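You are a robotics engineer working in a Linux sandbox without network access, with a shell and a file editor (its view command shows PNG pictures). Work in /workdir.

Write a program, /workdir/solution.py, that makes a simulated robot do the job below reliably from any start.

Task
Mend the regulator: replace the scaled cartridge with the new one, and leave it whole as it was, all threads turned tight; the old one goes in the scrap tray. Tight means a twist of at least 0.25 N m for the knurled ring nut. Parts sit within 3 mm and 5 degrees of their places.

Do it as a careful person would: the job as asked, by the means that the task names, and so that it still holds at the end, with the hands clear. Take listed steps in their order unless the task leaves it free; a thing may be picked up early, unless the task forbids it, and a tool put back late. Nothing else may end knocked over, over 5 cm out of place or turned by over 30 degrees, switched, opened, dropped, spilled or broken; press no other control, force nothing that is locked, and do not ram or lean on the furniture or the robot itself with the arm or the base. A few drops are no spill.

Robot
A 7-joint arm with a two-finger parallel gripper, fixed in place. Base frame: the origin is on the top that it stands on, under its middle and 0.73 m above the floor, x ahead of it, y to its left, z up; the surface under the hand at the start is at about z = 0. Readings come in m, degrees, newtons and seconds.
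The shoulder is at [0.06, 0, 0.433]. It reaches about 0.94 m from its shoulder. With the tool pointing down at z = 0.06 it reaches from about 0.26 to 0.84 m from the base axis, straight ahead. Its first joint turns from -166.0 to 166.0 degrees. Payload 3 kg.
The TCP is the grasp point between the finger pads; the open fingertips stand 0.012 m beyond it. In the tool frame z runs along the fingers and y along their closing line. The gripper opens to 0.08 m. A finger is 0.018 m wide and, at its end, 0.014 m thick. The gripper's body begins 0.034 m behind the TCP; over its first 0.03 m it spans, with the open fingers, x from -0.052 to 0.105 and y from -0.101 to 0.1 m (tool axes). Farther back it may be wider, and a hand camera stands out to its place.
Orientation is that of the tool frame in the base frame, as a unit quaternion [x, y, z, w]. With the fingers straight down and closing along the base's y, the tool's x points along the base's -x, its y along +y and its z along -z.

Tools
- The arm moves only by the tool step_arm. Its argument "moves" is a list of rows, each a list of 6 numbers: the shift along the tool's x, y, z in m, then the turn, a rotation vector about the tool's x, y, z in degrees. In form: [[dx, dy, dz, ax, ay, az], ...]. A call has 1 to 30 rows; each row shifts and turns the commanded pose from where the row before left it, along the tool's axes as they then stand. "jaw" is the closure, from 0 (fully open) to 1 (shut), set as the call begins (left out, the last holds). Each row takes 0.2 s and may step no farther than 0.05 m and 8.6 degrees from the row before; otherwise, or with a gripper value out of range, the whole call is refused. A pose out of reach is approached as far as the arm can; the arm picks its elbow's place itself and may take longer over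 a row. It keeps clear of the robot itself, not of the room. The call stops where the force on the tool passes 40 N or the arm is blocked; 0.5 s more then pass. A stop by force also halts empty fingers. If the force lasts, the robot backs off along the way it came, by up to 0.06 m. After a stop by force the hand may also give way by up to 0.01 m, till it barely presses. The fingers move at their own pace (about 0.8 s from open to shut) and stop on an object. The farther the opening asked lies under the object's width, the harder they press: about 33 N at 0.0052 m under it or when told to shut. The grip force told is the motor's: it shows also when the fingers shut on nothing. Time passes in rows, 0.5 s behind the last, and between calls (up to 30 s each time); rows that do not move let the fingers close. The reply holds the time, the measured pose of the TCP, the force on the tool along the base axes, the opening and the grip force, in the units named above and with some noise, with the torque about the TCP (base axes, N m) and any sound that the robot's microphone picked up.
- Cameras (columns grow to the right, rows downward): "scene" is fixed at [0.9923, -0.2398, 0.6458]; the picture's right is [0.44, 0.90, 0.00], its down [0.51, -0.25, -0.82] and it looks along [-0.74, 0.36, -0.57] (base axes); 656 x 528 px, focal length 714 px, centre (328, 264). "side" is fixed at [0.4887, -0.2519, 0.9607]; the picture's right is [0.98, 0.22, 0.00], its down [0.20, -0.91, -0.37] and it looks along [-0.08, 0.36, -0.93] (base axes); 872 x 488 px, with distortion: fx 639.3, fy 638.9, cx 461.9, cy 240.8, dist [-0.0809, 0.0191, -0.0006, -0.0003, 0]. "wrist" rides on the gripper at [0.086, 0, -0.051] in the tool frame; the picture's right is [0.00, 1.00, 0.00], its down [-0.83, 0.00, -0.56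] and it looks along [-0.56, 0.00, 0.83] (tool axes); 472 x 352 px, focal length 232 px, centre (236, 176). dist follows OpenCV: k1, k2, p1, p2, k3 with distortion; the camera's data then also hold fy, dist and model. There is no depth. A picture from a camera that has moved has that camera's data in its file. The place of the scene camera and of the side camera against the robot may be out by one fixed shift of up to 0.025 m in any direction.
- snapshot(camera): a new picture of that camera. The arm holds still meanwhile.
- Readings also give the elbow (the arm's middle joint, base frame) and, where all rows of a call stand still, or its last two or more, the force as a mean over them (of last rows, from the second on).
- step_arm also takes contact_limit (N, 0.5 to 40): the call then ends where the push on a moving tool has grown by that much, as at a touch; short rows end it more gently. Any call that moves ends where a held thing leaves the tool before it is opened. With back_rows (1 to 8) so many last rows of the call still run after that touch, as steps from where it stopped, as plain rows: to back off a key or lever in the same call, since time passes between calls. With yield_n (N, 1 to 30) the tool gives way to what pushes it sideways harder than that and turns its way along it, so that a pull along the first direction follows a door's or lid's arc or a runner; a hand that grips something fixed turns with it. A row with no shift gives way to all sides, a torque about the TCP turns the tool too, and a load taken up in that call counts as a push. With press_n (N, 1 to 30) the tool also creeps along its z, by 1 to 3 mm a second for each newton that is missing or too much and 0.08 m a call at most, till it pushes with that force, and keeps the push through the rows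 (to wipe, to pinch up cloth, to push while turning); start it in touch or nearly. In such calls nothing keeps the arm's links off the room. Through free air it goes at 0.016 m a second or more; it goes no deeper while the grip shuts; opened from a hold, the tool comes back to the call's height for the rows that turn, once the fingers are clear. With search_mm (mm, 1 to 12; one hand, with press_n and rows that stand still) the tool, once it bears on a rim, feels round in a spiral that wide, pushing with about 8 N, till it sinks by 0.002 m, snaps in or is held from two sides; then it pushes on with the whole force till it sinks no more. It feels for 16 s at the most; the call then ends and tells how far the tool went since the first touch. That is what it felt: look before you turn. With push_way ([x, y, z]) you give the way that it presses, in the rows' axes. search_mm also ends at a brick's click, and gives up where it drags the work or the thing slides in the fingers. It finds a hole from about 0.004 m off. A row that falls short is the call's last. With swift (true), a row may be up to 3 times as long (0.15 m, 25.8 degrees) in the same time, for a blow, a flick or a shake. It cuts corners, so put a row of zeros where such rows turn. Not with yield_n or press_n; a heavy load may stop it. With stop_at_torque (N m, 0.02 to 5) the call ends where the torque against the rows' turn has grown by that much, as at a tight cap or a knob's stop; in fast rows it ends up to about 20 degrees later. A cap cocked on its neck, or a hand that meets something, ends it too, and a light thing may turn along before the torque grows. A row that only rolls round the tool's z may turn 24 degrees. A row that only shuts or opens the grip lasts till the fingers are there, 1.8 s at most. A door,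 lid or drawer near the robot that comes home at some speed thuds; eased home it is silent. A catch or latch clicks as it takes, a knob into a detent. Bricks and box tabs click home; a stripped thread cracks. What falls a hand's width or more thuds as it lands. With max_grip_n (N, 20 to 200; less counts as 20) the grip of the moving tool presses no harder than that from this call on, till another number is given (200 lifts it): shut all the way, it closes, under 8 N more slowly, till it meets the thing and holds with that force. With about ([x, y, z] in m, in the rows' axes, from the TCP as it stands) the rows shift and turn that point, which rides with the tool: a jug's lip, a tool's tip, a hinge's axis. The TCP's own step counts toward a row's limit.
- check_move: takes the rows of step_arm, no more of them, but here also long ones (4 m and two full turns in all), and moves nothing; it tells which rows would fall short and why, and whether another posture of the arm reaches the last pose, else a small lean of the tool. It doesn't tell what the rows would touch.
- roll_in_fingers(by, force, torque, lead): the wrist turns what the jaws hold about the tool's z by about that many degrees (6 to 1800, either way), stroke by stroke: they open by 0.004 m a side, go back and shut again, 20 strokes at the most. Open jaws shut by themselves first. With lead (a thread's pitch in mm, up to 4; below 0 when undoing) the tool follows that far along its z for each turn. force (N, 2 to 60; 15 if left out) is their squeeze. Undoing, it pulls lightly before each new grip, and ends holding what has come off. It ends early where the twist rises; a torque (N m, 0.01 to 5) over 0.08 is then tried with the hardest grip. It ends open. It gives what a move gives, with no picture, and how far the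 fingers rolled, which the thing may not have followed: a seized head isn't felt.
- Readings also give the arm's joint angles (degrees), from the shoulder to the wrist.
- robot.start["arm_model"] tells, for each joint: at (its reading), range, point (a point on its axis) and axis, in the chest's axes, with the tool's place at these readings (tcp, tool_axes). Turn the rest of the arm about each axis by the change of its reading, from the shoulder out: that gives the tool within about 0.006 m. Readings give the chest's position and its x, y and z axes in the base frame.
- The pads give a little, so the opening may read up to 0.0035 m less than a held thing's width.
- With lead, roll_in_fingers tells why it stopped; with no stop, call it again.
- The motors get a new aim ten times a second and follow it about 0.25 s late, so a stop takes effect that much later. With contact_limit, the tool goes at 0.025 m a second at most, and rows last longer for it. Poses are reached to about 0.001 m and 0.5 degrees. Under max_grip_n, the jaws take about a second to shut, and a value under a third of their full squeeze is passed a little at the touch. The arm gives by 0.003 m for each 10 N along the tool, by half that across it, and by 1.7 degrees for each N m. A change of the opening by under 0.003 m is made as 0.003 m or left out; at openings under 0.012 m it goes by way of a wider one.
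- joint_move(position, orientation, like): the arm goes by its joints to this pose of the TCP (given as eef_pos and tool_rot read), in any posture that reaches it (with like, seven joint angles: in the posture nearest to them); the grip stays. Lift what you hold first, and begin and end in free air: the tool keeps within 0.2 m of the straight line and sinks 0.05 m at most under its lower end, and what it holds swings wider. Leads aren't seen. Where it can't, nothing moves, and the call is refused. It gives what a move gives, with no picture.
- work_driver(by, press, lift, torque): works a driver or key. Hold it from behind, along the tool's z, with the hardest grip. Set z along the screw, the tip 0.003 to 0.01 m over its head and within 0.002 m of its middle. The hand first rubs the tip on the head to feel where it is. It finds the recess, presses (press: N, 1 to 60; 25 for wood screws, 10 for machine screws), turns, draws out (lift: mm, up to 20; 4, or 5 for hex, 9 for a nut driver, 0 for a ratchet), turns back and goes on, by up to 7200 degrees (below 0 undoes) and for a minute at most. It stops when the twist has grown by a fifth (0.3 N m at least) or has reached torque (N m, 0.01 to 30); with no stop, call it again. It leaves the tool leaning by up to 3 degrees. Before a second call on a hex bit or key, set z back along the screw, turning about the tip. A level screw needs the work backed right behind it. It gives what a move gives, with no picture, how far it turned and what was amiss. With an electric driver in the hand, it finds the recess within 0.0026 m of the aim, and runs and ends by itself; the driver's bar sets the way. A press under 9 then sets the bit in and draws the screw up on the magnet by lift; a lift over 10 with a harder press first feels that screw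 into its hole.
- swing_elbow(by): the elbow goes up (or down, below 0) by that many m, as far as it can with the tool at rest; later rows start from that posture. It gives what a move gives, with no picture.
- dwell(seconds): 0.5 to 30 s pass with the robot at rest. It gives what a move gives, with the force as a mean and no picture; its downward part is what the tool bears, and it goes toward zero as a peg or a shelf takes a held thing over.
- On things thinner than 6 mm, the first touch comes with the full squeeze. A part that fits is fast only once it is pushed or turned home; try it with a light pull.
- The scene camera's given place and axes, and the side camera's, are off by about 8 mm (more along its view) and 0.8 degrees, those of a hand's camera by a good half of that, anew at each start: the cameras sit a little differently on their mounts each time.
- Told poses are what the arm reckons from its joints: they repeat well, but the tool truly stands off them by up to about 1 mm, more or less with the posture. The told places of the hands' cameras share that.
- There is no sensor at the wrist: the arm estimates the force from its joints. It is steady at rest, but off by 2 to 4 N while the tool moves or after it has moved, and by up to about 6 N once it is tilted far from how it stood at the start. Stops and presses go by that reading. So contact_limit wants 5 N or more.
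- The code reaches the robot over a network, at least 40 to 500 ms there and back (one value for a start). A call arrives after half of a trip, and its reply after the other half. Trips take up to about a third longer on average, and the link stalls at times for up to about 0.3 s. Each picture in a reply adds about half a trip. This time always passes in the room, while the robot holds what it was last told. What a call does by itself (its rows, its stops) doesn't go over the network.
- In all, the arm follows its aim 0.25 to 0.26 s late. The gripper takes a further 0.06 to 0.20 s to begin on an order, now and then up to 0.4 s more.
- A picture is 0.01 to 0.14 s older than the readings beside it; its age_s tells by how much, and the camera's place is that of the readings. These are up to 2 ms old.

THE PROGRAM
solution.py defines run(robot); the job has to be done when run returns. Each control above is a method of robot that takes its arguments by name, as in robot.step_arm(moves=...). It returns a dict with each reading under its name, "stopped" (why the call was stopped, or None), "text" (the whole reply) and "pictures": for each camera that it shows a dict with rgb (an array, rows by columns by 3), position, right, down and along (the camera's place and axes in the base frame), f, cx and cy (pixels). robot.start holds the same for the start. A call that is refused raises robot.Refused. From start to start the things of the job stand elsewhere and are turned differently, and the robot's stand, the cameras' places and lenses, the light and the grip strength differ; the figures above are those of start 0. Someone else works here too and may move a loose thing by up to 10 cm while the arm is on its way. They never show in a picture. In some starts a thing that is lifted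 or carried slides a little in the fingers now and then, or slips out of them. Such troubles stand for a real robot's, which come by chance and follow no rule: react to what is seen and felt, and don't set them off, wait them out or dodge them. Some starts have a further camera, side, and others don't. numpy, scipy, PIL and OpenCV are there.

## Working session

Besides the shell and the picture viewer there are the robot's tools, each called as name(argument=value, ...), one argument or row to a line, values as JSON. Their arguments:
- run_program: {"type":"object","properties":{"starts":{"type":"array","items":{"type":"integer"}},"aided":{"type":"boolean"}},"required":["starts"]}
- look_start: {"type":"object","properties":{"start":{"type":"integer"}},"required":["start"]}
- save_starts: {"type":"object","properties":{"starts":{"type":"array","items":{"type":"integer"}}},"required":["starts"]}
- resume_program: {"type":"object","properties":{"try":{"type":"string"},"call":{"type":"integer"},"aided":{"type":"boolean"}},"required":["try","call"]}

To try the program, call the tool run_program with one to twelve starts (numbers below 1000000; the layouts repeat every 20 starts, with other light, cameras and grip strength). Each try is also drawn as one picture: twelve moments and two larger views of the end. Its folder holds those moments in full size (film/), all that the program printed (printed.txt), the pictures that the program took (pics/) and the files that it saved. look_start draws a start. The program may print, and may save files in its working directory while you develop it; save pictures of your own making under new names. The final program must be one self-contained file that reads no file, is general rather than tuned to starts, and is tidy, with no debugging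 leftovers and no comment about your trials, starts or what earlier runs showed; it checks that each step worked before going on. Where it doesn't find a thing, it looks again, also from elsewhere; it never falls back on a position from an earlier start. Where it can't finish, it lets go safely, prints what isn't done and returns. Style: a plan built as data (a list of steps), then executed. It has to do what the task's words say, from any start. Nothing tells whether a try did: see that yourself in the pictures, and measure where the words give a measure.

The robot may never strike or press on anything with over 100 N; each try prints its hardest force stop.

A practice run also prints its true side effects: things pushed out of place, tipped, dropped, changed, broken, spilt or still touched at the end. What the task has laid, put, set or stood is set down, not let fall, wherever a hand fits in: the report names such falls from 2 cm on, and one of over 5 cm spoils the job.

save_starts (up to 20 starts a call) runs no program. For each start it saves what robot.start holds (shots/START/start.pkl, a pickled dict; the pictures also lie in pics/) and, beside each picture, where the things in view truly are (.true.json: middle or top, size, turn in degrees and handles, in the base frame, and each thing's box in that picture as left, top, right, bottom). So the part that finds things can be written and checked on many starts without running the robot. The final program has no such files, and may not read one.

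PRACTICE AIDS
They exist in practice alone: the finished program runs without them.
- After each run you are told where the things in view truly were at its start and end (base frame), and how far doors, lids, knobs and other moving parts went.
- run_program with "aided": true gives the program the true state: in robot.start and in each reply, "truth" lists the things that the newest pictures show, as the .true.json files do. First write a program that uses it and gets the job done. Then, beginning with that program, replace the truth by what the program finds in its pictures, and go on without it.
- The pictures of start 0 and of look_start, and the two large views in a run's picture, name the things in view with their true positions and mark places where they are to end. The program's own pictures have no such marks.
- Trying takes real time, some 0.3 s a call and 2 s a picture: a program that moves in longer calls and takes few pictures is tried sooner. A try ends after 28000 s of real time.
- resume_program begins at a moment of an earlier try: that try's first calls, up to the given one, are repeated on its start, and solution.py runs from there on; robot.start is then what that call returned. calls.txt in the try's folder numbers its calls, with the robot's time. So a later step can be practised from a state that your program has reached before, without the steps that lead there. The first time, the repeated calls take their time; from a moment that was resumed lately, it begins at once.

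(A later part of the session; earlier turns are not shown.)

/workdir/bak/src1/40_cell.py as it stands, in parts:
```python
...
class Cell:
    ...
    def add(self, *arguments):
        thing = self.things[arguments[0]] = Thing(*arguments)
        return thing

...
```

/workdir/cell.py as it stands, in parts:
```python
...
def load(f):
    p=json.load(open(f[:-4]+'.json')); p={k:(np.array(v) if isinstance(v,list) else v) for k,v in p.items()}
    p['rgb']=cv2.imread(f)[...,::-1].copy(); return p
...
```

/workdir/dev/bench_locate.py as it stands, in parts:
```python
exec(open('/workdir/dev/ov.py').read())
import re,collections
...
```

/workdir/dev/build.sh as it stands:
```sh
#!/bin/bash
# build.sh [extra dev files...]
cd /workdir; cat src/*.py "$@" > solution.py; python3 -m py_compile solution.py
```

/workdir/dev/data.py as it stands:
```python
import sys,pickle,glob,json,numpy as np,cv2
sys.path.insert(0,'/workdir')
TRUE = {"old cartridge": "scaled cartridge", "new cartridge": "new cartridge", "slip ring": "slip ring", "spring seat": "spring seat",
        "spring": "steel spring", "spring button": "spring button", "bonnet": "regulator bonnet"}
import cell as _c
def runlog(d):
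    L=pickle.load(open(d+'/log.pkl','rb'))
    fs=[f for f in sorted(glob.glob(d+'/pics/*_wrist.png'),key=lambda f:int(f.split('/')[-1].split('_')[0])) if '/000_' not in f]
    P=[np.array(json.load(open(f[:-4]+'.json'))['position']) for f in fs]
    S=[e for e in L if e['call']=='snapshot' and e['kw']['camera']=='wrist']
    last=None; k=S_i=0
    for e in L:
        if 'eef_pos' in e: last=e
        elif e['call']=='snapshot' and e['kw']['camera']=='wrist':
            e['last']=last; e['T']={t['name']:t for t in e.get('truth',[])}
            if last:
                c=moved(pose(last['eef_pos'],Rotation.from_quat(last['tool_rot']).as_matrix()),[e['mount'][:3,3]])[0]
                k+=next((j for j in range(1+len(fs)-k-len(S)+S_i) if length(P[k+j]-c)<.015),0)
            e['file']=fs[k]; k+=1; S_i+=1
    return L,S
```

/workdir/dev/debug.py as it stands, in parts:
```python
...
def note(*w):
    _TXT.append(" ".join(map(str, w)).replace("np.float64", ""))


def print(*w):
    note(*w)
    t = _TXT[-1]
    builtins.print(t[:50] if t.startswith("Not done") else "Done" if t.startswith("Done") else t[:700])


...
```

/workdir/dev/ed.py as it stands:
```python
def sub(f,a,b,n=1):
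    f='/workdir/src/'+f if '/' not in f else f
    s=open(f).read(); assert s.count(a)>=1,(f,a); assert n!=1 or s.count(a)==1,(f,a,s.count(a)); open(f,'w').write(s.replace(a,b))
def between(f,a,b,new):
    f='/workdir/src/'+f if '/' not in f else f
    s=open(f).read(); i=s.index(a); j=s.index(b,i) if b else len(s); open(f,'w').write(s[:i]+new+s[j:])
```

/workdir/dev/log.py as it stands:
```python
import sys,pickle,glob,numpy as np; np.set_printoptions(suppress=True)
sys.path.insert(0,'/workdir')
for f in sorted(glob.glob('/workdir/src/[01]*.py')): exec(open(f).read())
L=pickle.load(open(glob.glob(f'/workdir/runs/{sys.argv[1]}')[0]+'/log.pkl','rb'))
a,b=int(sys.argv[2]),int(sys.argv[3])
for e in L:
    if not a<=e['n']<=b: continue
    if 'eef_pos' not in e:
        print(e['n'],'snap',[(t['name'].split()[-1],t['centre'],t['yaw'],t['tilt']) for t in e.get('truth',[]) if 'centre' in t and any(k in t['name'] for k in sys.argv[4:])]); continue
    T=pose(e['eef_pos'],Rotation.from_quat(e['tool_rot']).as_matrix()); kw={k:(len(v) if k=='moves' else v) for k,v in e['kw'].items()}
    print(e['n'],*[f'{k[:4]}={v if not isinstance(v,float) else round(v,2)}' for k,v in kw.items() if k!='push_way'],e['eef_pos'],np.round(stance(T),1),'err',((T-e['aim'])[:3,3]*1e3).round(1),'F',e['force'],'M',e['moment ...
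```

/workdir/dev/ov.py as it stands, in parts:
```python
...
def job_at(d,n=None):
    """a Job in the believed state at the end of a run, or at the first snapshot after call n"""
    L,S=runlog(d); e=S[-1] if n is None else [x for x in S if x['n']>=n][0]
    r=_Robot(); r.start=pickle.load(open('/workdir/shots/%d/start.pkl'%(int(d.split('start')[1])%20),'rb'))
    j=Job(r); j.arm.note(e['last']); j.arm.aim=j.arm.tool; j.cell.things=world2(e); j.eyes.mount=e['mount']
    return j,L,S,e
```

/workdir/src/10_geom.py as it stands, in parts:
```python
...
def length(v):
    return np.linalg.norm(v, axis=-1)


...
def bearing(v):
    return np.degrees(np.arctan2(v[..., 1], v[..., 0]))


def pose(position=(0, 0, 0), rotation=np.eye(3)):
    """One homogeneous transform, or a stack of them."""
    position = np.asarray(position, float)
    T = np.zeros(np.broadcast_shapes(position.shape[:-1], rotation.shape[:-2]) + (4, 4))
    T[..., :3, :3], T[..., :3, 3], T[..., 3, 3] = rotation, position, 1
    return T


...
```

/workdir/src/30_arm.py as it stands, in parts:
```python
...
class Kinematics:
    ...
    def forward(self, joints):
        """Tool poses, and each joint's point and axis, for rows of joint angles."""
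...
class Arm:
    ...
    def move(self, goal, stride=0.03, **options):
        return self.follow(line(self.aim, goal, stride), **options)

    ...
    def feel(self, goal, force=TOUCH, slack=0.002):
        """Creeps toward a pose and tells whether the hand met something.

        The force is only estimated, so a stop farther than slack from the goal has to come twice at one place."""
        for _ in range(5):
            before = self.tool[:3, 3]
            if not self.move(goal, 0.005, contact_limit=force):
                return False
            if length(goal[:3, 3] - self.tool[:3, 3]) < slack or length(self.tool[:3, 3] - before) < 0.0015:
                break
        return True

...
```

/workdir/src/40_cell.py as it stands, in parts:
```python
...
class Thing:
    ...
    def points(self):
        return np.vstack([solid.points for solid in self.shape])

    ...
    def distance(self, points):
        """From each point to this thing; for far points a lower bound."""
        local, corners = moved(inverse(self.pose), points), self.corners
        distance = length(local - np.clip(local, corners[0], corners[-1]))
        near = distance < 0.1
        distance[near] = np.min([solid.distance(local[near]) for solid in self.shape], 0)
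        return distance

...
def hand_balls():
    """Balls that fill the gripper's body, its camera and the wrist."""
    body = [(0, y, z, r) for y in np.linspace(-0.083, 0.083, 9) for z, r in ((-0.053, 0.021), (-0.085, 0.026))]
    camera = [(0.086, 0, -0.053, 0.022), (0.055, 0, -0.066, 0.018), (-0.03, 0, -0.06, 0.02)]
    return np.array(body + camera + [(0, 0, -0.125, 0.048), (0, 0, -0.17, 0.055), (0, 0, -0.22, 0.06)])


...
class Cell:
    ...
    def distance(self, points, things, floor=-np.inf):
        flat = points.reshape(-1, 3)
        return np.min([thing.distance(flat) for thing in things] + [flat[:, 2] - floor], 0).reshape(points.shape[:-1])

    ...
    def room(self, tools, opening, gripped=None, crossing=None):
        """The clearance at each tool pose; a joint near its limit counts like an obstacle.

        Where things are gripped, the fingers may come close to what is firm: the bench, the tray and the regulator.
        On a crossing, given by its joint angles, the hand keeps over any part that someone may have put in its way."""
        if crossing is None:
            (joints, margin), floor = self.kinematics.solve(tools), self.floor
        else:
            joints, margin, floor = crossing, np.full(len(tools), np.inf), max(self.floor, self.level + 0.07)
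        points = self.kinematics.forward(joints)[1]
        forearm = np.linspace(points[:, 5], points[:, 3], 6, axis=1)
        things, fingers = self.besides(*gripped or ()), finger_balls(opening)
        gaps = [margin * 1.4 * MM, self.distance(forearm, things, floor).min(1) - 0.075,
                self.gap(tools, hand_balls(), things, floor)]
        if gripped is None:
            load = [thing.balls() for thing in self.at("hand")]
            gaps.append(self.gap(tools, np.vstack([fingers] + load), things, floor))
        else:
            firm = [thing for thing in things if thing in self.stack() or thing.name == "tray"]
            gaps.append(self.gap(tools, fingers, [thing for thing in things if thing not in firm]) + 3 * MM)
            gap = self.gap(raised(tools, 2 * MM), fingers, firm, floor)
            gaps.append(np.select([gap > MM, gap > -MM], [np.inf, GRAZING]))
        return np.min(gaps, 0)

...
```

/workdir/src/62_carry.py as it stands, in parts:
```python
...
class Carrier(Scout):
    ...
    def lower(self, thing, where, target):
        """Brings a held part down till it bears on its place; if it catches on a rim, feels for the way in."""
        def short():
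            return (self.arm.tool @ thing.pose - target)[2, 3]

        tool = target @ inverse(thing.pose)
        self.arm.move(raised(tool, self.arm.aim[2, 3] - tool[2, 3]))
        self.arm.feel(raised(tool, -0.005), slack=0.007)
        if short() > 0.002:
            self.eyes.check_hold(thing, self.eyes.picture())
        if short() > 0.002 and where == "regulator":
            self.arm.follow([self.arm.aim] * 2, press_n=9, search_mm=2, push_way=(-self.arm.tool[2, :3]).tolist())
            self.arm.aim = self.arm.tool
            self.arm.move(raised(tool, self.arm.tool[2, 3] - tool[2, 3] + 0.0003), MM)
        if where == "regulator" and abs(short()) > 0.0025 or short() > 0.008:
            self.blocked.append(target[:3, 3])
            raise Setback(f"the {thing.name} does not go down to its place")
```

View /workdir/runs/032_start122/film.png

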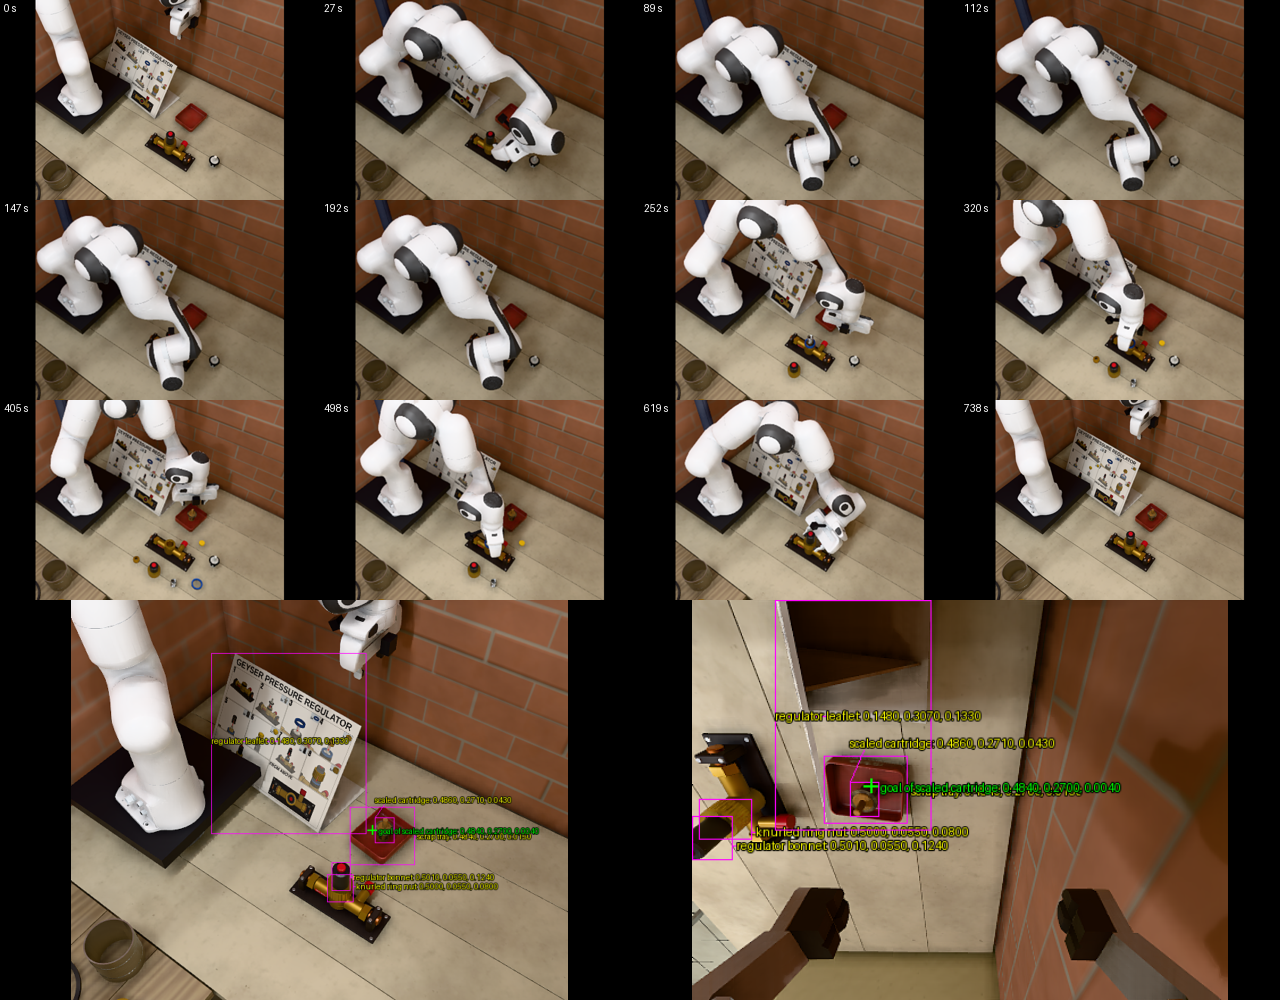

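```bash
cd /workdir && cat > /tmp/t.py <<'EOF'
exec(open('/workdir/dev/ov.py').read())
j,L,S,e=job_at('/workdir/runs/032_start122',173)
c=j.cell; k=c.kinematics
print(c['leaflet'].place,bearing(c['leaflet'].pose[:3,0]))
for x in L:
    if x['n'] in (174,175,176):
        T,P,A=k.forward(np.array([x['joint angles']]))
        print(x['stopped'],P[0,5].round(3),A[0,5].round(2),A[0,4].round(2))
        line_=np.linspace(P[0,5],P[0,3],6)
        print((c['leaflet'].distance(line_)).round(3),(c['leaflet'].distance(line_+.07*A[0,5])).round(3),(c['leaflet'].distance(line_-.07*A[0,5])).round(3))
    for t in x.get('truth') or ():
        if 'leaflet' in t['name'] and x['n']%10==0: print(x['n'],t['centre'],t['yaw'])
import collections,re
C=collections.Counter()
for f in glob.glob('/workdir/runs/03[12]*/log.pkl'):
    for x in pickle.load(open(f,'rb')):
        if x.get('stopped'): C[re.sub(r'[-\d.]+','N',x['stopped'])[:130]]+=1
for a,b in C.most_common(): print(b,a)
EOF
OMP_NUM_THREADS=1 python3 /tmp/t.py | sed 's/np.float64//g'; grep -n SEARCH runs/032_start18/log.txt; python3 dev/log.py 032_start19 193 201 ring | sed -E 's/posi=.*like=\[[^]]*\]/JM/; s/orie=\[[^]]*\]//'
```

```text
[0.22963446 0.20087777 0.00091011] -9.117550431476984
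40 [0.144, 0.293, 0.133] -9.0
50 [0.144, 0.293, 0.133] -9.0
60 [0.144, 0.293, 0.133] -9.0
70 [0.144, 0.293, 0.133] -9.0
80 [0.144, 0.293, 0.133] -9.0
100 [0.144, 0.293, 0.133] -9.0
130 [0.144, 0.293, 0.133] -9.0
140 [0.144, 0.293, 0.133] -9.0
150 [0.144, 0.293, 0.133] -9.0
170 [0.144, 0.293, 0.133] -9.0
None [0.414 0.223 0.346] [-0.56  0.83  0.  ] [ 0.27  0.18 -0.94]
[0.106 0.153 0.215 0.282 0.351 0.421] [0.089 0.148 0.215 0.282 0.349 0.416] [0.142 0.171 0.225 0.29  0.36  0.432]
stopped in row 11: the arm was blocked (forearm on something outside); the commanded pose is now the measured one [0.416 0.223 0.309] [-0.56  0.83  0.  ] [ 0.22  0.15 -0.96]
[0.117 0.122 0.184 0.252 0.323 0.395] [0.058 0.113 0.183 0.252 0.322 0.392] [0.127 0.146 0.196 0.261 0.331 0.405]
stopped in row 4: the arm was blocked (forearm on something outside); the commanded pose is now the measured one [0.418 0.224 0.306] [-0.56  0.83  0.  ] [ 0.22  0.15 -0.96]
[0.117 0.12  0.181 0.25  0.32  0.392] [0.057 0.11  0.18  0.25  0.319 0.389] [0.128 0.145 0.194 0.258 0.329 0.402]
180 [0.144, 0.301, 0.137] -9.0
190 [0.148, 0.307, 0.133] -6.0
200 [0.148, 0.307, 0.133] -6.0
230 [0.148, 0.307, 0.133] -6.0
240 [0.148, 0.307, 0.133] -6.0
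250 [0.148, 0.307, 0.133] -6.0
270 [0.148, 0.307, 0.133] -6.0
280 [0.148, 0.307, 0.133] -6.0
310 [0.148, 0.307, 0.133] -6.0
320 [0.148, 0.307, 0.133] -6.0
330 [0.148, 0.307, 0.133] -6.0
340 [0.148, 0.307, 0.133] -6.0
350 [0.148, 0.307, 0.133] -6.0
360 [0.148, 0.307, 0.133] -6.0
370 [0.148, 0.307, 0.133] -6.0
139 stopped in row N: the force on the tool changed by as much as was asked; the commanded pose now lies on the row's line, as far alo
5 stopped in row N: the arm was blocked (forearm on something outside); the commanded pose is now the measured one
2 stopped in row N: the held thing left the tool; the commanded pose is now the measured one
1 stopped in row N: the force on the tool passed its limit at N N (the readings are from after the stop); the commanded pose is now 
1 stopped in row N: the torque grew by the amount asked; the commanded pose is now the measured one
90:    265 down spring button regulator [ 0.6 -0.5  0.1] SEARCH
193 move=4 [0.1552, 0.3993, 0.1535] [90.   0.2] err [-0.2 -0.8  0.2] F [-0.9, -1.2, 0.2] M -0.02 0.0293 
194 snap [('ring', [0.335, 0.501, 0.005], -118.0, 0), ('seat', [0.096, 0.58, 0.009], -60.0, 0), ('spring', [0.035, 0.5, 0.02], -90.0, 0), ('button', [0.275, 0.3, 0.009], -90.0, 0), ('nut', [0.036, 0.4, 0.017], 30.0, 0)]
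195 JM  [0.3351, 0.501, 0.1054] [45.  -0.1] err [179.7 100.9 -47.9] F [-1.8, -0.8, -0.6] M -0.03 0.0293 
196 move=1 jaw=0.2 [0.3352, 0.501, 0.1053] [45.  -0.1] err [0.1 0.4 0. ] F [-2.0, -0.7, -0.7] M -0.14 0.0643 
197 snap [('ring', [0.335, 0.501, 0.005], -118.0, 0), ('nut', [0.036, 0.4, 0.017], 30.0, 0)]
198 move=2 [0.3361, 0.5004, 0.0587] [45.  -0.1] err [ 0.1 -0.2 -0.1] F [0.0, -0.4, 0.1] M 0.05 0.0643 
199 move=10 cont=8 [0.3358, 0.5005, 0.0145] [45.  -0.1] err [-0.2 -0.1  0.7] F [-0.1, 0.6, 1.9] M 0.07 0.0643 
200 move=1 jaw=1.0 [0.3358, 0.5004, 0.0142] [45.  -0.1] err [-0.2 -0.2  0.4] F [0.0, 0.6, 1.9] M 0.08 0.0 
201 move=1 jaw=0.75 [0.3358, 0.5004, 0.0142] [45. -0.] err [-0.2 -0.2  0.4] F [0.0, 0.6, 1.8] M 0.07 0.02 
```

```bash
cd /workdir && python3 dev/log.py 032_start18 257 269 button spring | sed -E 's/posi=.*like=\[[^]]*\]/JM/; s/orie=\[[^]]*\]//' | cut -c1-260; python3 - <<'EOF'
import pickle,glob
for f in sorted(glob.glob('/workdir/runs/0[23]*/log.pkl')):
    L=pickle.load(open(f,'rb'))
    for e in L:
        if 'kw' in e and 'search_mm' in e['kw']: print(f[14:-8],e['n'],e['step'],e['kw']['search_mm'],e['kw']['press_n'],[l[:230] for l in e['text'].split('\n') if 'search' in l or 'sank' in l or 'stopp' in l or 'felt' in l])
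EOF
```

```text
257 move=2 [0.1097, 0.5698, 0.1308] [-14.9   0.2] err [ 0.5 -0.3  0.4] F [1.3, 0.0, -3.1] M -0.04 0.0255 
258 JM  [0.2098, 0.4989, 0.1937] [-14.9   0.2] err [100.6 -71.2  63.3] F [0.0, 0.6, -1.8] M -0.17 0.0255 
259 snap [('seat', [0.209, 0.498, 0.091], 45.0, 0), ('spring', [0.209, 0.498, 0.114], 45.0, 0), ('button', [0.209, 0.499, 0.186], 45.0, 0)]
260 move=1 [0.2098, 0.4989, 0.1937] [-14.9   0.2] err [-0.2  0.5 -0.1] F [0.0, 0.5, -1.8] M -0.17 0.0255 
261 move=11 cont=8 [0.2096, 0.4995, 0.1464] [-14.9   0.2] err [-0.3  1.1  7.6] F [0.6, -1.0, 6.0] M -0.18 0.0255 stopped in row 11: the force on the tool changed b
262 move=2 cont=8 [0.2095, 0.4993, 0.1465] [-14.9   0.2] err [-0.5  0.9  7.7] F [0.7, 0.0, -0.7] M -0.07 0.0255 stopped in row 2: the force on the tool changed by
263 snap [('seat', [0.209, 0.499, 0.091], 45.0, 0), ('spring', [0.209, 0.499, 0.114], 45.0, 0), ('button', [0.209, 0.499, 0.139], 45.0, 0)]
264 move=2 pres=9 sear=2 [0.2097, 0.4989, 0.1437] [-14.9   0.2] err [-0.2  0.5 -2.8] F [1.4, 2.1, -1.4] M -0.02 0.0255 stopped in row 2: the force on the tool passed its
265 move=1 [0.2106, 0.4979, 0.1439] [-14.9   0.2] err [ 0.6 -0.5 -0.1] F [0.7, 1.5, -1.4] M 0.11 0.0255 
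266 move=1 jaw=0.46 [0.2105, 0.4979, 0.1438] [-14.9   0.2] err [ 0.5 -0.5 -0.2] F [0.7, 1.5, -1.3] M 0.1 0.0437 
267 move=4 [0.2104, 0.4988, 0.199] [-14.9   0.2] err [0.4 0.4 0. ] F [-0.2, -0.4, -3.7] M -0.24 0.0437 
268 snap [('seat', [0.209, 0.499, 0.091], 45.0, 0), ('spring', [0.209, 0.498, 0.114], 45.0, 0), ('button', [0.21, 0.498, 0.137], 45.0, 0)]
269 JM  [0.2938, 0.4137, 0.1281] [ 0.1 -0.1] err [ 83.8 -84.7 -70.9] F [0.9, 1.8, -3.5] M -0.1 0.0437 
022_start3 221 ('move', 'spring button', 'regulator') 3 9 []
022_start4 221 ('move', 'spring button', 'regulator') 3 9 []
022_start6 101 ('move', 'spring', 'bench') 3 9 []
024_start1 216 ('move', 'spring button', 'regulator') 2 9 []
024_start8 272 ('move', 'spring button', 'regulator') 2 9 []
024_start9 188 ('move', 'spring seat', 'regulator') 2 9 ['stopped in row 2: it sank and bears again, or is held from two sides; the commanded pose is now the measured one']
024_start9 219 ('move', 'spring button', 'regulator') 2 9 []
028_start14 249 ('move', 'spring seat', 'regulator') 2 9 ['stopped in row 2: it sank and bears again, or is held from two sides; the commanded pose is now the measured one']
028_start14 258 ('move', 'spring seat', 'regulator') 2 9 ['stopped in row 2: it sank and bears again, or is held from two sides; the commanded pose is now the measured one']
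028_start14 317 ('move', 'spring seat', 'regulator') 2 9 []
028_start14 427 ('move', 'spring button', 'regulator') 2 9 []
029_start4 883 ('move', 'spring button', 'regulator') 2 9 []
032_start18 264 ('move', 'spring button', 'regulator') 2 9 ['stopped in row 2: the force on the tool passed its limit at 40 N (the readings are from after the stop); the commanded pose is now the measured one']
```

```bash
cd /workdir && cat > /tmp/e.py <<'EOF'
exec(open('/workdir/dev/ed.py').read())
sub('40_cell.py','''        points = self.kinematics.forward(joints)[1]
        forearm = np.linspace(points[:, 5], points[:, 3], 6, axis=1)
''','''        _, points, axes = self.kinematics.forward(joints)
        forearm = np.linspace(points[:, 5], points[:, 3], 6, axis=1)
        forearm = np.hstack([forearm, forearm[:, :3] + 0.065 * axes[:, 5:6]])  # it bulges along the sixth joint's axis
''')
sub('40_cell.py','''    return np.array(body + camera + [(0, 0, -0.125, 0.048), (0, 0, -0.17, 0.055), (0, 0, -0.22, 0.06)])
''','''    wrist = [(0, 0, -0.125, 0.048), (0, 0.06, -0.125, 0.03), (0, -0.06, -0.125, 0.03), (0, 0, -0.17, 0.055),
             (0, 0, -0.22, 0.065), (0, 0, -0.25, 0.06)]
    return np.array(body + camera + wrist)
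''')
sub('30_arm.py','''            before = self.tool[:3, 3]
            if not self.move(goal, 0.005, contact_limit=force):
                return False
            if length(goal[:3, 3] - self.tool[:3, 3]) < slack or length(self.tool[:3, 3] - before) < 0.0015:
                break
''','''            before, stop = self.tool[:3, 3], self.move(goal, 0.005, contact_limit=force)
            if not stop:
                return False
            left, progress = length(np.array([goal[:3, 3], before]) - self.tool[:3, 3])
            if left < slack or progress < 0.0015 or "as much as was asked" not in stop:
                break
''')
sub('62_carry.py','''            self.blocked.append(target[:3, 3])
''','''            self.blocked.append(target[:3, 3])
            self.shunned.append(tool)
''')
EOF
python3 /tmp/e.py
cat dev/fakeall.sh; ls dev; grep -n "burner\|jacket\|spreader" -l shots/*/*.true.json shots/*/pics/*.true.json 2>/dev/null | head; python3 - <<'EOF'
import json,glob,collections
C=collections.defaultdict(set)
for f in glob.glob('/workdir/shots/*/**/*.true.json',recursive=True):
    d=json.load(open(f)); d=d if isinstance(d,list) else d.get('things',d)
    for t in d: C[t['name']].add(f.split('/')[3])
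for k,v in C.items(): print(k,len(v),sorted(v) if len(v)<8 else '')
EOF
```

```text
cd /workdir; python3 dev/fake.py {0..9} > /tmp/a 2>&1 & python3 dev/fake.py {10..19} > /tmp/b 2>&1; wait; cat /tmp/a /tmp/b | sed 's/\.0//g; s/\. / /g; s/  */ /g; s/-0\./0/g' | tr -d "'" | grep -v 'leans .0, 0, 0, 0, 0, [08]\.*, 0, 0, 0, 0, 0, 0'
bench_locate.py
bench_search.py
build.sh
cal.py
colfit.py
colstat.py
data.py
debug.py
drop.py
ed.py
exp.py
fake.py
fakeall.sh
ik.py
j.py
log.py
old_kin.py
ov.py
puttab.py
shapefit.py
t_elbow.py
t_over.py
truth_eyes.py
shots/19/pics/000_scene.true.json
shots/19/pics/000_side.true.json
shots/19/pics/000_wrist.true.json
new cartridge 20 
regulator bonnet 20 
knurled ring nut 20 
scrap 20 
scrap tray 10 
regulator leaflet 9 
burner jacket 1 ['19']
flame spreader 1 ['19']
```

View /workdir/runs/032_start19/film.png

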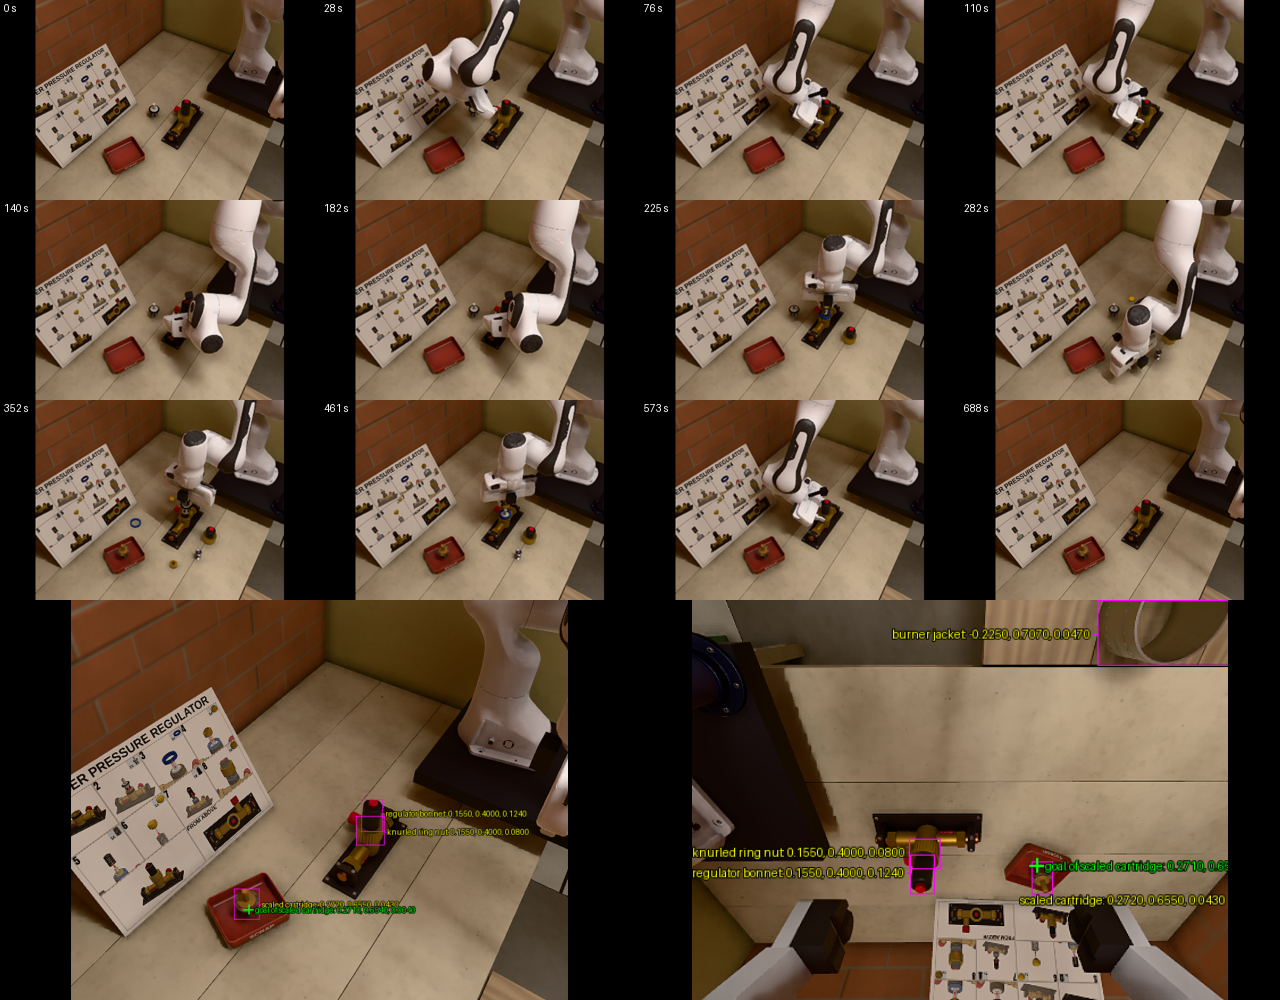

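```bash
cd /workdir && cat dev/fake.py; cat shots/19/pics/000_side.true.json | head -c 2500
```

```text
# kinematic stand-in for the robot: checks planning offline
import sys,pickle,time; sys.path.insert(0,'/workdir')
import numpy as np, cell as C, solution as S
from scipy.spatial.transform import Rotation as R
class Fake:
    class Refused(Exception): pass
    def __init__(s,n):
        s.start=pickle.load(open(f'/workdir/shots/{n}/start.pkl','rb')); s.start['truth']=list(C.things(n).values())
        s.T=S.pose(s.start['eef_pos'],R.from_quat(s.start['tool_rot']).as_matrix()); s.op=.08; s.t=0; s.k=S.Kinematics(s.start); s.path=[]; s.steps=[]
    def rep(s,stop=None):
        return dict(eef_pos=s.T[:3,3],tool_rot=R.from_matrix(s.T[:3,:3]).as_quat(),opening=s.op,stopped=stop,text='',time_s=s.t,truth=[],**{'joint angles':[0]})
    def snapshot(s,camera): return s.rep()
    def step_arm(s,moves,jaw=None,**kw):
        assert len(moves)<=30
        if jaw is not None: s.op=.08*(1-jaw) if jaw<1 else (S.PARTS[S._STEP[0][1]].width if S._STEP[0][0]=='move' else .0545)
        if 'stop_at_torque' in kw and s.spy.job.nut_turned<5: return s.rep('torque')
        for m in moves:
            assert np.linalg.norm(m[:3])<=.05 and np.linalg.norm(m[3:])<=8.6,m
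            s.T=s.T@S.nudge(np.r_[m[:3],np.radians(m[3:])]); s.t+=.2; s.path.append(s.T); s.steps.append(S._STEP[0])
        s.t+=.7
        return s.rep()
import io,contextlib
for n in map(int,sys.argv[1:]):
    f=Fake(n); f.spy=S._Spy(f); o=io.StringIO(); t=time.time()
    S._TXT.clear()
    with contextlib.redirect_stdout(o): S._run(f.spy)
    o=io.StringIO('\n'.join(S._TXT))
    q,_,m=f.k.solve(np.array(f.path)); j=np.abs(np.diff(q,axis=0)).max()
    print(n,'t',round(f.t),'cpu',round(time.time()-t),'margin',m.min().round(),'jump',j.round(),'j5',np.abs(q[:,4]).max().round(),'j6',q[:,5].min().round(),[l[:90] for l in o.getvalue().split('\n') if l.startswith(('Stopped','Not'))],flush=True)
    i=np.abs(np.diff(q,axis=0)).max(1).argmax()
    if j>25: print('    jump at',f.steps[i],q[i].round(),q[i+1].round(),np.round(S.stance(f.path[i])),f.path[i][:3,3].round(2))
    print('    leans',[l.split('[')[1].split(']')[0].split()[1] for l in o.getvalue().split('\n') if ' grip ' in l])
{"time_s": 0.0, "things": [{"name": "new cartridge", "centre": [0.294, 0.419, 0.039], "size": [0.047, 0.047, 0.077], "yaw": 100.0, "tilt": 0, "foot_top_z": [0.0, 0.077], "box": [530, 259, 552, 281]}, {"name": "regulator bonnet", "centre": [0.155, 0.4, 0.124], "size": [0.047, 0.047, 0.074], "yaw": -90.0, "tilt": 0, "foot_top_z": [0.087, 0.161], "box": [516, 306, 539, 332]}, {"name": "knurled ring nut", "centre": [0.155, 0.4, 0.08], "size": [0.056, 0.056, 0.033], "yaw": -90.0, "tilt": 0, "foot_top_z": [0.064, 0.097], "box": [511, 311, 540, 340]}, {"name": "scrap", "top": [0.271, 0.654, 0.004], "size": [0.124, 0.104], "yaw": -115.0}, {"name": "burner jacket", "centre": [-0.225, 0.707, 0.047], "size": [0.1, 0.1, 0.094], "yaw": 0.0, "tilt": 0, "foot_top_z": [0.0, 0.094], "box": [272, 406, 335, 462]},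 {"name": "flame spreader", "centre": [-0.3, 0.622, 0.014], "size": [0.048, 0.048, 0.027], "yaw": 0.0, "tilt": 0, "foot_top_z": [0.0, 0.027], "box": [315, 478, 339, 504]}]}
```

```bash
cd /workdir && dev/build.sh dev/debug.py && grep -H "slipped\| slide [1-9]" runs/02[1-8]*/printed.txt runs/03[12]*/printed.txt | cut -c6-120; ls -d runs/02[1-8]* runs/03[12]* | wc -l; df -h /workdir | tail -1; du -sh runs
```

```text
024_start6/printed.txt:   212 ('spring', 'regulator') setback the part slipped out of the fingers
024_start6/printed.txt:      276 slide 1.5 spring button (np.float32(0.31), np.float32(0.77))
024_start6/printed.txt:      288 slide 2.0 bonnet (np.float32(0.25), np.float32(0.66))
024_start8/printed.txt:   193 ('spring seat', 'regulator') setback the part slipped out of the fingers
024_start8/printed.txt:   214 ('spring seat', 'regulator') setback the part slipped out of the fingers
028_start0/printed.txt:   239 ('spring', 'regulator') the part slipped out of the fingers
028_start0/printed.txt:   272 ('spring', 'regulator') the part slipped out of the fingers
028_start14/printed.txt:      103 slide 3.5 spring button
028_start14/printed.txt:   167 ('old cartridge', 'tray') the part slipped out of the fingers
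028_start14/printed.txt:      316 slide 8.0 spring seat
028_start14/printed.txt:   354 ('spring seat', 'regulator') the part slipped out of the fingers
031_start11/printed.txt:   429 ('spring', 'bench') the part slipped out of the fingers
031_start11/printed.txt:      684 slide 22.5 new cartridge
031_start11/printed.txt:   690 ('new cartridge', 'regulator') the part slipped out of the fingers
032_start122/printed.txt:      156 slide 4.0 slip ring
37
/dev/vda        252G  2.5G   79G   4% /
1.1G	runs
```

run_program(
  starts=[124,125,126,127,128,129,130,131,132,133,134,135],
  aided=true,
)

```text
start 124: the program ran to its end; ended at 622 s after 346 calls; force stops 0; side effects: none; picture: runs/033_start124/film.png
truly, at the start (base frame, m): new cartridge middle [0.592, -0.182, 0.039], turned -180.0 degrees; regulator bonnet middle [0.392, -0.173, 0.124], turned -45.0 degrees; knurled ring nut middle [0.392, -0.173, 0.08], turned -45.0 degrees; scrap top [0.284, 0.075, 0.004], turned -63.0 degrees
truly, at the end (base frame, m): new cartridge middle [0.392, -0.173, 0.074], turned 135.0 degrees; regulator bonnet middle [0.392, -0.173, 0.124], turned -45.0 degrees; knurled ring nut middle [0.392, -0.173, 0.08], turned 61.0 degrees; scaled cartridge middle [0.283, 0.077, 0.043], turned -45.0 degrees; scrap top [0.284, 0.075, 0.004], turned -63.0 degrees
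Done
   twists 0.20@-1 0.70@-22 0.54@-43 searches 0

start 125: the program ran to its end; ended at 831 s after 381 calls; force stops 0; side effects: none; picture: runs/033_start125/film.png
truly, at the start (base frame, m): new cartridge middle [0.346, 0.082, 0.039], turned 27.0 degrees; regulator bonnet middle [0.205, 0.25, 0.124], turned -90.0 degrees; knurled ring nut middle [0.205, 0.25, 0.08], turned -90.0 degrees; scrap top [0.265, 0.519, 0.004], turned -65.0 degrees; regulator leaflet middle [0.509, 0.41, 0.133], turned -91.0 degrees
truly, at the end (base frame, m): new cartridge middle [0.205, 0.25, 0.073], turned 26.0 degrees; regulator bonnet middle [0.205, 0.25, 0.124], turned -90.0 degrees; knurled ring nut middle [0.205, 0.25, 0.08], turned -19.0 degrees; scaled cartridge middle [0.265, 0.521, 0.043], turned -89.0 degrees; scrap top [0.265, 0.519, 0.004], turned -65.0 degrees; regulator leaflet middle [0.509, 0.41, 0.133], turned -91.0 degrees
   159 ('slip ring', 'bench') something has been moved
    176 found bench spring seat [0.93 1.43 1.  ] [6, 411, 0] tilt 0 off (0.9, 0)
      180 slide 2.0 slip ring
Done
   twists 0.17@-1 1.19@-22 0.90@-43 searches 0

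start 126: the program ran to its end; ended at 669 s after 351 calls; force stops 0; side effects: none; picture: runs/033_start126/film.png
truly, at the start (base frame, m): new cartridge middle [0.344, 0.482, 0.039], turned -136.0 degrees; regulator bonnet middle [0.244, 0.463, 0.124], turned 45.0 degrees; knurled ring nut middle [0.244, 0.463, 0.08], turned 45.0 degrees; scrap top [0.036, 0.332, 0.004], turned 69.0 degrees
truly, at the end (base frame, m): new cartridge middle [0.244, 0.463, 0.074], turned -91.0 degrees; regulator bonnet middle [0.244, 0.463, 0.124], turned 45.0 degrees; knurled ring nut middle [0.244, 0.463, 0.08], turned 142.0 degrees; scaled cartridge middle [0.043, 0.347, 0.043], turned 45.0 degrees; scrap top [0.036, 0.332, 0.004], turned 69.0 degrees
Done
   twists 0.15@-1 0.52@-22 0.92@-43 searches 0

start 127: the program ran to its end; ended at 778 s after 369 calls; force stops 0; side effects: none; picture: runs/033_start127/film.png
truly, at the start (base frame, m): new cartridge middle [0.568, 0.224, 0.039], turned -115.0 degrees; regulator bonnet middle [0.5, 0.055, 0.124], turned 0.0 degrees; knurled ring nut middle [0.5, 0.055, 0.08], turned 0.0 degrees; scrap top [0.331, 0.199, 0.004], turned -6.0 degrees
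truly, at the end (base frame, m): new cartridge middle [0.5, 0.055, 0.074], turned -115.0 degrees; regulator bonnet middle [0.501, 0.056, 0.124], turned -1.0 degrees; knurled ring nut middle [0.5, 0.055, 0.08], turned 92.0 degrees; scaled cartridge middle [0.345, 0.199, 0.043], turned -1.0 degrees; scrap top [0.331, 0.199, 0.004], turned -6.0 degrees
      82 slide 1.5 bonnet
   172 ('old cartridge', 'tray') the part slipped out of the fingers
    186 found regulator old cartridge [0.74 1.4  0.94] [501, 56, 36] tilt 0 off (1.3, 0)
Done
   twists 0.10@-1 0.79@-22 0.93@-43 searches 0

start 128: the program ran to its end; ended at 859 s after 413 calls; force stops 0; side effects: none; picture: runs/033_start128/film.png
truly, at the start (base frame, m): new cartridge middle [0.504, -0.335, 0.039], turned -171.0 degrees; regulator bonnet middle [0.357, -0.209, 0.124], turned -45.0 degrees; knurled ring nut middle [0.357, -0.209, 0.08], turned -45.0 degrees; scrap top [0.257, 0.01, 0.004], turned -37.0 degrees; scrap tray middle [0.257, 0.01, 0.015], turned -37.0 degrees; regulator leaflet middle [0.471, 0.183, 0.133], turned -42.0 degrees
truly, at the end (base frame, m): new cartridge middle [0.357, -0.209, 0.074], turned 17.0 degrees; regulator bonnet middle [0.358, -0.209, 0.124], turned -45.0 degrees; knurled ring nut middle [0.357, -0.209, 0.08], turned 53.0 degrees; scaled cartridge middle [0.27, 0.0, 0.043], turned -45.0 degrees; scrap top [0.257, 0.01, 0.004], turned -37.0 degrees; scrap tray middle [0.257, 0.01, 0.015], turned -37.0 degrees; regulator leaflet middle [0.471, 0.183, 0.133], turned -42.0 degrees
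   187 ('new cartridge', 'regulator') the part slipped out of the fingers
   POSTURE 195 [ -28.   -2.  -18.  155.   -2.   27. -105.] [ -47.   -2.    0.  155.   -0.   27. -106.]
    202 found astray new cartridge [0.88 1.59 0.96] [460, -196, 15] tilt 77 off (1.2, 1)
   211 ('new cartridge', 'regulator') the part slipped out of the fingers
    225 found astray new cartridge [0.87 1.42 0.96] [491, -184, 15] tilt 78 off (0.7, 0)
Done
   twists 0.02@-1 0.89@-22 0.89@-43 searches 0

start 129: the program ran to its end; ended at 675 s after 349 calls; force stops 1, the hardest at 40 N; side effects: none; picture: runs/033_start129/film.png
truly, at the start (base frame, m): new cartridge middle [0.532, 0.129, 0.039], turned 138.0 degrees; regulator bonnet middle [0.5, 0.205, 0.124], turned 0.0 degrees; knurled ring nut middle [0.5, 0.205, 0.08], turned 0.0 degrees; scrap top [0.363, 0.348, 0.004], turned -13.0 degrees; regulator leaflet middle [0.178, 0.538, 0.133], turned -2.0 degrees; scrap tray middle [0.363, 0.348, 0.015], turned -13.0 degrees
truly, at the end (base frame, m): new cartridge middle [0.501, 0.205, 0.074], turned 138.0 degrees; regulator bonnet middle [0.5, 0.205, 0.124], turned 0.0 degrees; knurled ring nut middle [0.5, 0.205, 0.08], turned 106.0 degrees; scaled cartridge middle [0.361, 0.349, 0.043], turned 0.0 degrees; scrap top [0.363, 0.348, 0.004], turned -13.0 degrees; regulator leaflet middle [0.178, 0.538, 0.133], turned -2.0 degrees; scrap tray middle [0.363, 0.348, 0.015], turned -13.0 degrees
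      133 locate False spring seat [ 0.73 -1.36  0.78] [500, 204, 83] tilt 0 off (0.6, 0)
Done
   twists 0.07@-1 0.77@-22 0.74@-43 searches 0

start 130: the program ran to its end; ended at 717 s after 350 calls; force stops 0; side effects: none; picture: runs/033_start130/film.png
truly, at the start (base frame, m): new cartridge middle [0.381, 0.646, 0.039], turned 108.0 degrees; regulator bonnet middle [0.244, 0.463, 0.124], turned 45.0 degrees; knurled ring nut middle [0.244, 0.463, 0.08], turned 45.0 degrees; scrap top [0.022, 0.347, 0.004], turned 19.0 degrees; regulator leaflet middle [-0.168, 0.522, 0.133], turned 38.0 degrees; scrap tray middle [0.022, 0.347, 0.015], turned 19.0 degrees
truly, at the end (base frame, m): new cartridge middle [0.244, 0.464, 0.074], turned 153.0 degrees; regulator bonnet middle [0.244, 0.464, 0.124], turned 45.0 degrees; knurled ring nut middle [0.244, 0.463, 0.08], turned 151.0 degrees; scaled cartridge middle [0.023, 0.347, 0.043], turned 45.0 degrees; scrap top [0.022, 0.347, 0.004], turned 19.0 degrees; regulator leaflet middle [-0.168, 0.522, 0.133], turned 38.0 degrees; scrap tray middle [0.022, 0.347, 0.015], turned 19.0 degrees
Done
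   twists 0.21@-1 0.68@-22 0.68@-43 searches 1

start 131: the program ran to its end; ended at 764 s after 370 calls; force stops 0; side effects: none; picture: runs/033_start131/film.png
truly, at the start (base frame, m): new cartridge middle [0.631, 0.105, 0.039], turned -50.0 degrees; regulator bonnet middle [0.5, 0.105, 0.124], turned 0.0 degrees; knurled ring nut middle [0.5, 0.105, 0.08], turned 0.0 degrees; scrap top [0.309, 0.212, 0.004], turned -13.0 degrees; regulator leaflet middle [0.397, 0.437, 0.133], turned 9.0 degrees; scrap tray middle [0.309, 0.212, 0.015], turned -13.0 degrees
truly, at the end (base frame, m): new cartridge middle [0.501, 0.105, 0.074], turned -50.0 degrees; regulator bonnet middle [0.5, 0.105, 0.124], turned 0.0 degrees; knurled ring nut middle [0.5, 0.105, 0.08], turned 104.0 degrees; scaled cartridge middle [0.309, 0.211, 0.043], turned 0.0 degrees; scrap top [0.309, 0.212, 0.004], turned -13.0 degrees; regulator leaflet middle [0.397, 0.437, 0.133], turned 9.0 degrees; scrap tray middle [0.309, 0.212, 0.015], turned -13.0 degrees
   119 ('spring', 'bench') the part slipped out of the fingers
    133 found regulator spring [0.72 1.84 1.  ] [499, 104, 94] tilt 0 off (1.5, 0)
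Done
   twists 0.23@-1 0.69@-22 0.64@-43 searches 0

start 132: the program ran to its end; ended at 717 s after 352 calls; force stops 0; side effects: none; picture: runs/033_start132/film.png
truly, at the start (base frame, m): new cartridge middle [0.148, -0.69, 0.039], turned 108.0 degrees; regulator bonnet middle [0.055, -0.45, 0.124], turned -90.0 degrees; knurled ring nut middle [0.055, -0.45, 0.08], turned -90.0 degrees; scrap top [0.161, -0.182, 0.004], turned -73.0 degrees
truly, at the end (base frame, m): new cartridge middle [0.055, -0.45, 0.073], turned 18.0 degrees; regulator bonnet middle [0.056, -0.45, 0.124], turned -90.0 degrees; knurled ring nut middle [0.055, -0.45, 0.08], turned 12.0 degrees; scaled cartridge middle [0.164, -0.184, 0.043], turned -90.0 degrees; scrap top [0.161, -0.182, 0.004], turned -73.0 degrees
Done
   twists 0.08@-1 0.30@-22 0.90@-43 0.92@-64 searches 0

start 133: the program ran to its end; ended at 657 s after 351 calls; force stops 0; side effects: none; picture: runs/033_start133/film.png
truly, at the start (base frame, m): new cartridge middle [0.672, 0.013, 0.039], turned 160.0 degrees; regulator bonnet middle [0.5, 0.055, 0.124], turned 0.0 degrees; knurled ring nut middle [0.5, 0.055, 0.08], turned 0.0 degrees; scrap top [0.313, 0.165, 0.004], turned 24.0 degrees; flame spreader middle [0.278, -0.4, 0.014], turned 90.0 degrees
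truly, at the end (base frame, m): new cartridge middle [0.501, 0.055, 0.074], turned 160.0 degrees; regulator bonnet middle [0.501, 0.055, 0.124], turned 0.0 degrees; knurled ring nut middle [0.5, 0.055, 0.08], turned 94.0 degrees; scaled cartridge middle [0.327, 0.175, 0.043], turned 0.0 degrees; scrap top [0.313, 0.165, 0.004], turned 24.0 degrees; flame spreader middle [0.278, -0.4, 0.014], turned 90.0 degrees
Done
   twists 0.14@-1 0.64@-22 0.66@-43 searches 1

start 134: the program ran to its end; ended at 645 s after 344 calls; force stops 0; side effects: none; picture: runs/033_start134/film.png
truly, at the start (base frame, m): new cartridge middle [0.265, 0.295, 0.039], turned -46.0 degrees; regulator bonnet middle [0.155, 0.4, 0.124], turned -90.0 degrees; knurled ring nut middle [0.155, 0.4, 0.08], turned -90.0 degrees; scrap top [0.158, 0.609, 0.004], turned -108.0 degrees
truly, at the end (base frame, m): new cartridge middle [0.155, 0.4, 0.073], turned -136.0 degrees; regulator bonnet middle [0.155, 0.4, 0.124], turned -90.0 degrees; knurled ring nut middle [0.155, 0.4, 0.08], turned 11.0 degrees; scaled cartridge middle [0.157, 0.608, 0.043], turned -90.0 degrees; scrap top [0.158, 0.609, 0.004], turned -108.0 degrees
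Done
   twists 0.11@-1 1.21@-22 0.80@-43 searches 0

start 135: the program ran to its end; ended at 688 s after 332 calls; force stops 0; side effects: none; picture: runs/033_start135/film.png
truly, at the start (base frame, m): new cartridge middle [0.53, -0.283, 0.039], turned -13.0 degrees; regulator bonnet middle [0.286, -0.209, 0.124], turned -45.0 degrees; knurled ring nut middle [0.286, -0.209, 0.08], turned -45.0 degrees; scrap top [0.292, -0.011, 0.004], turned -79.0 degrees
truly, at the end (base frame, m): new cartridge middle [0.286, -0.208, 0.074], turned -58.0 degrees; regulator bonnet middle [0.286, -0.208, 0.124], turned -45.0 degrees; knurled ring nut middle [0.286, -0.209, 0.08], turned 57.0 degrees; scaled cartridge middle [0.296, -0.027, 0.043], turned -45.0 degrees; scrap top [0.292, -0.011, 0.004], turned -79.0 degrees
   POSTURE 162 [-21.   0.  16. 170.  -4.  32.  -2.] [ -5.   0.   0. 170.  -4.  32.  -2.]
Done
   twists 0.13@-1 0.85@-22 0.78@-43 searches 0
```

```bash
cd /workdir && cat > dev/stops.py <<'EOF'
import pickle,glob,sys
for f in sorted(glob.glob(f'/workdir/runs/{sys.argv[1]}/log.pkl')):
    L=pickle.load(open(f,'rb'))
    for e in L:
        s=e.get('stopped') or ''
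        if s and 'as much as was asked' not in s and 'torque grew' not in s: print(f[14:-8],e['n'],e['step'][1:] or e['step'],[k for k in e['kw'] if k!='moves'],s[:75])
        for l in e.get('text','').split('\n'):
            if 'heard' in l or 'sound' in l or 'thud' in l or 'crack' in l: print(f[14:-8],e['n'],e['step'][1:] or e['step'],l[:100])
EOF
python3 dev/stops.py '03[23]*' | grep -v forearm
```

```text
032_start18 264 ('spring button', 'regulator') ['press_n', 'search_mm', 'push_way'] stopped in row 2: the force on the tool passed its limit at 40 N (the readi
033_start127 172 ('old cartridge', 'tray') ['position', 'like', 'orientation'] the held thing left the tool; the commanded pose is now the measured one
033_start128 187 ('new cartridge', 'regulator') ['position', 'like', 'orientation'] the held thing left the tool; the commanded pose is now the measured one
033_start128 211 ('new cartridge', 'regulator') ['contact_limit'] stopped in row 12: the held thing left the tool; the commanded pose is now 
033_start129 262 ('spring button', 'regulator') ['contact_limit'] stopped in row 12: the force on the tool passed its limit at 40 N (the read
033_start131 119 ('spring', 'bench') ['contact_limit'] stopped in row 9: the held thing left the tool; the commanded pose is now t
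```

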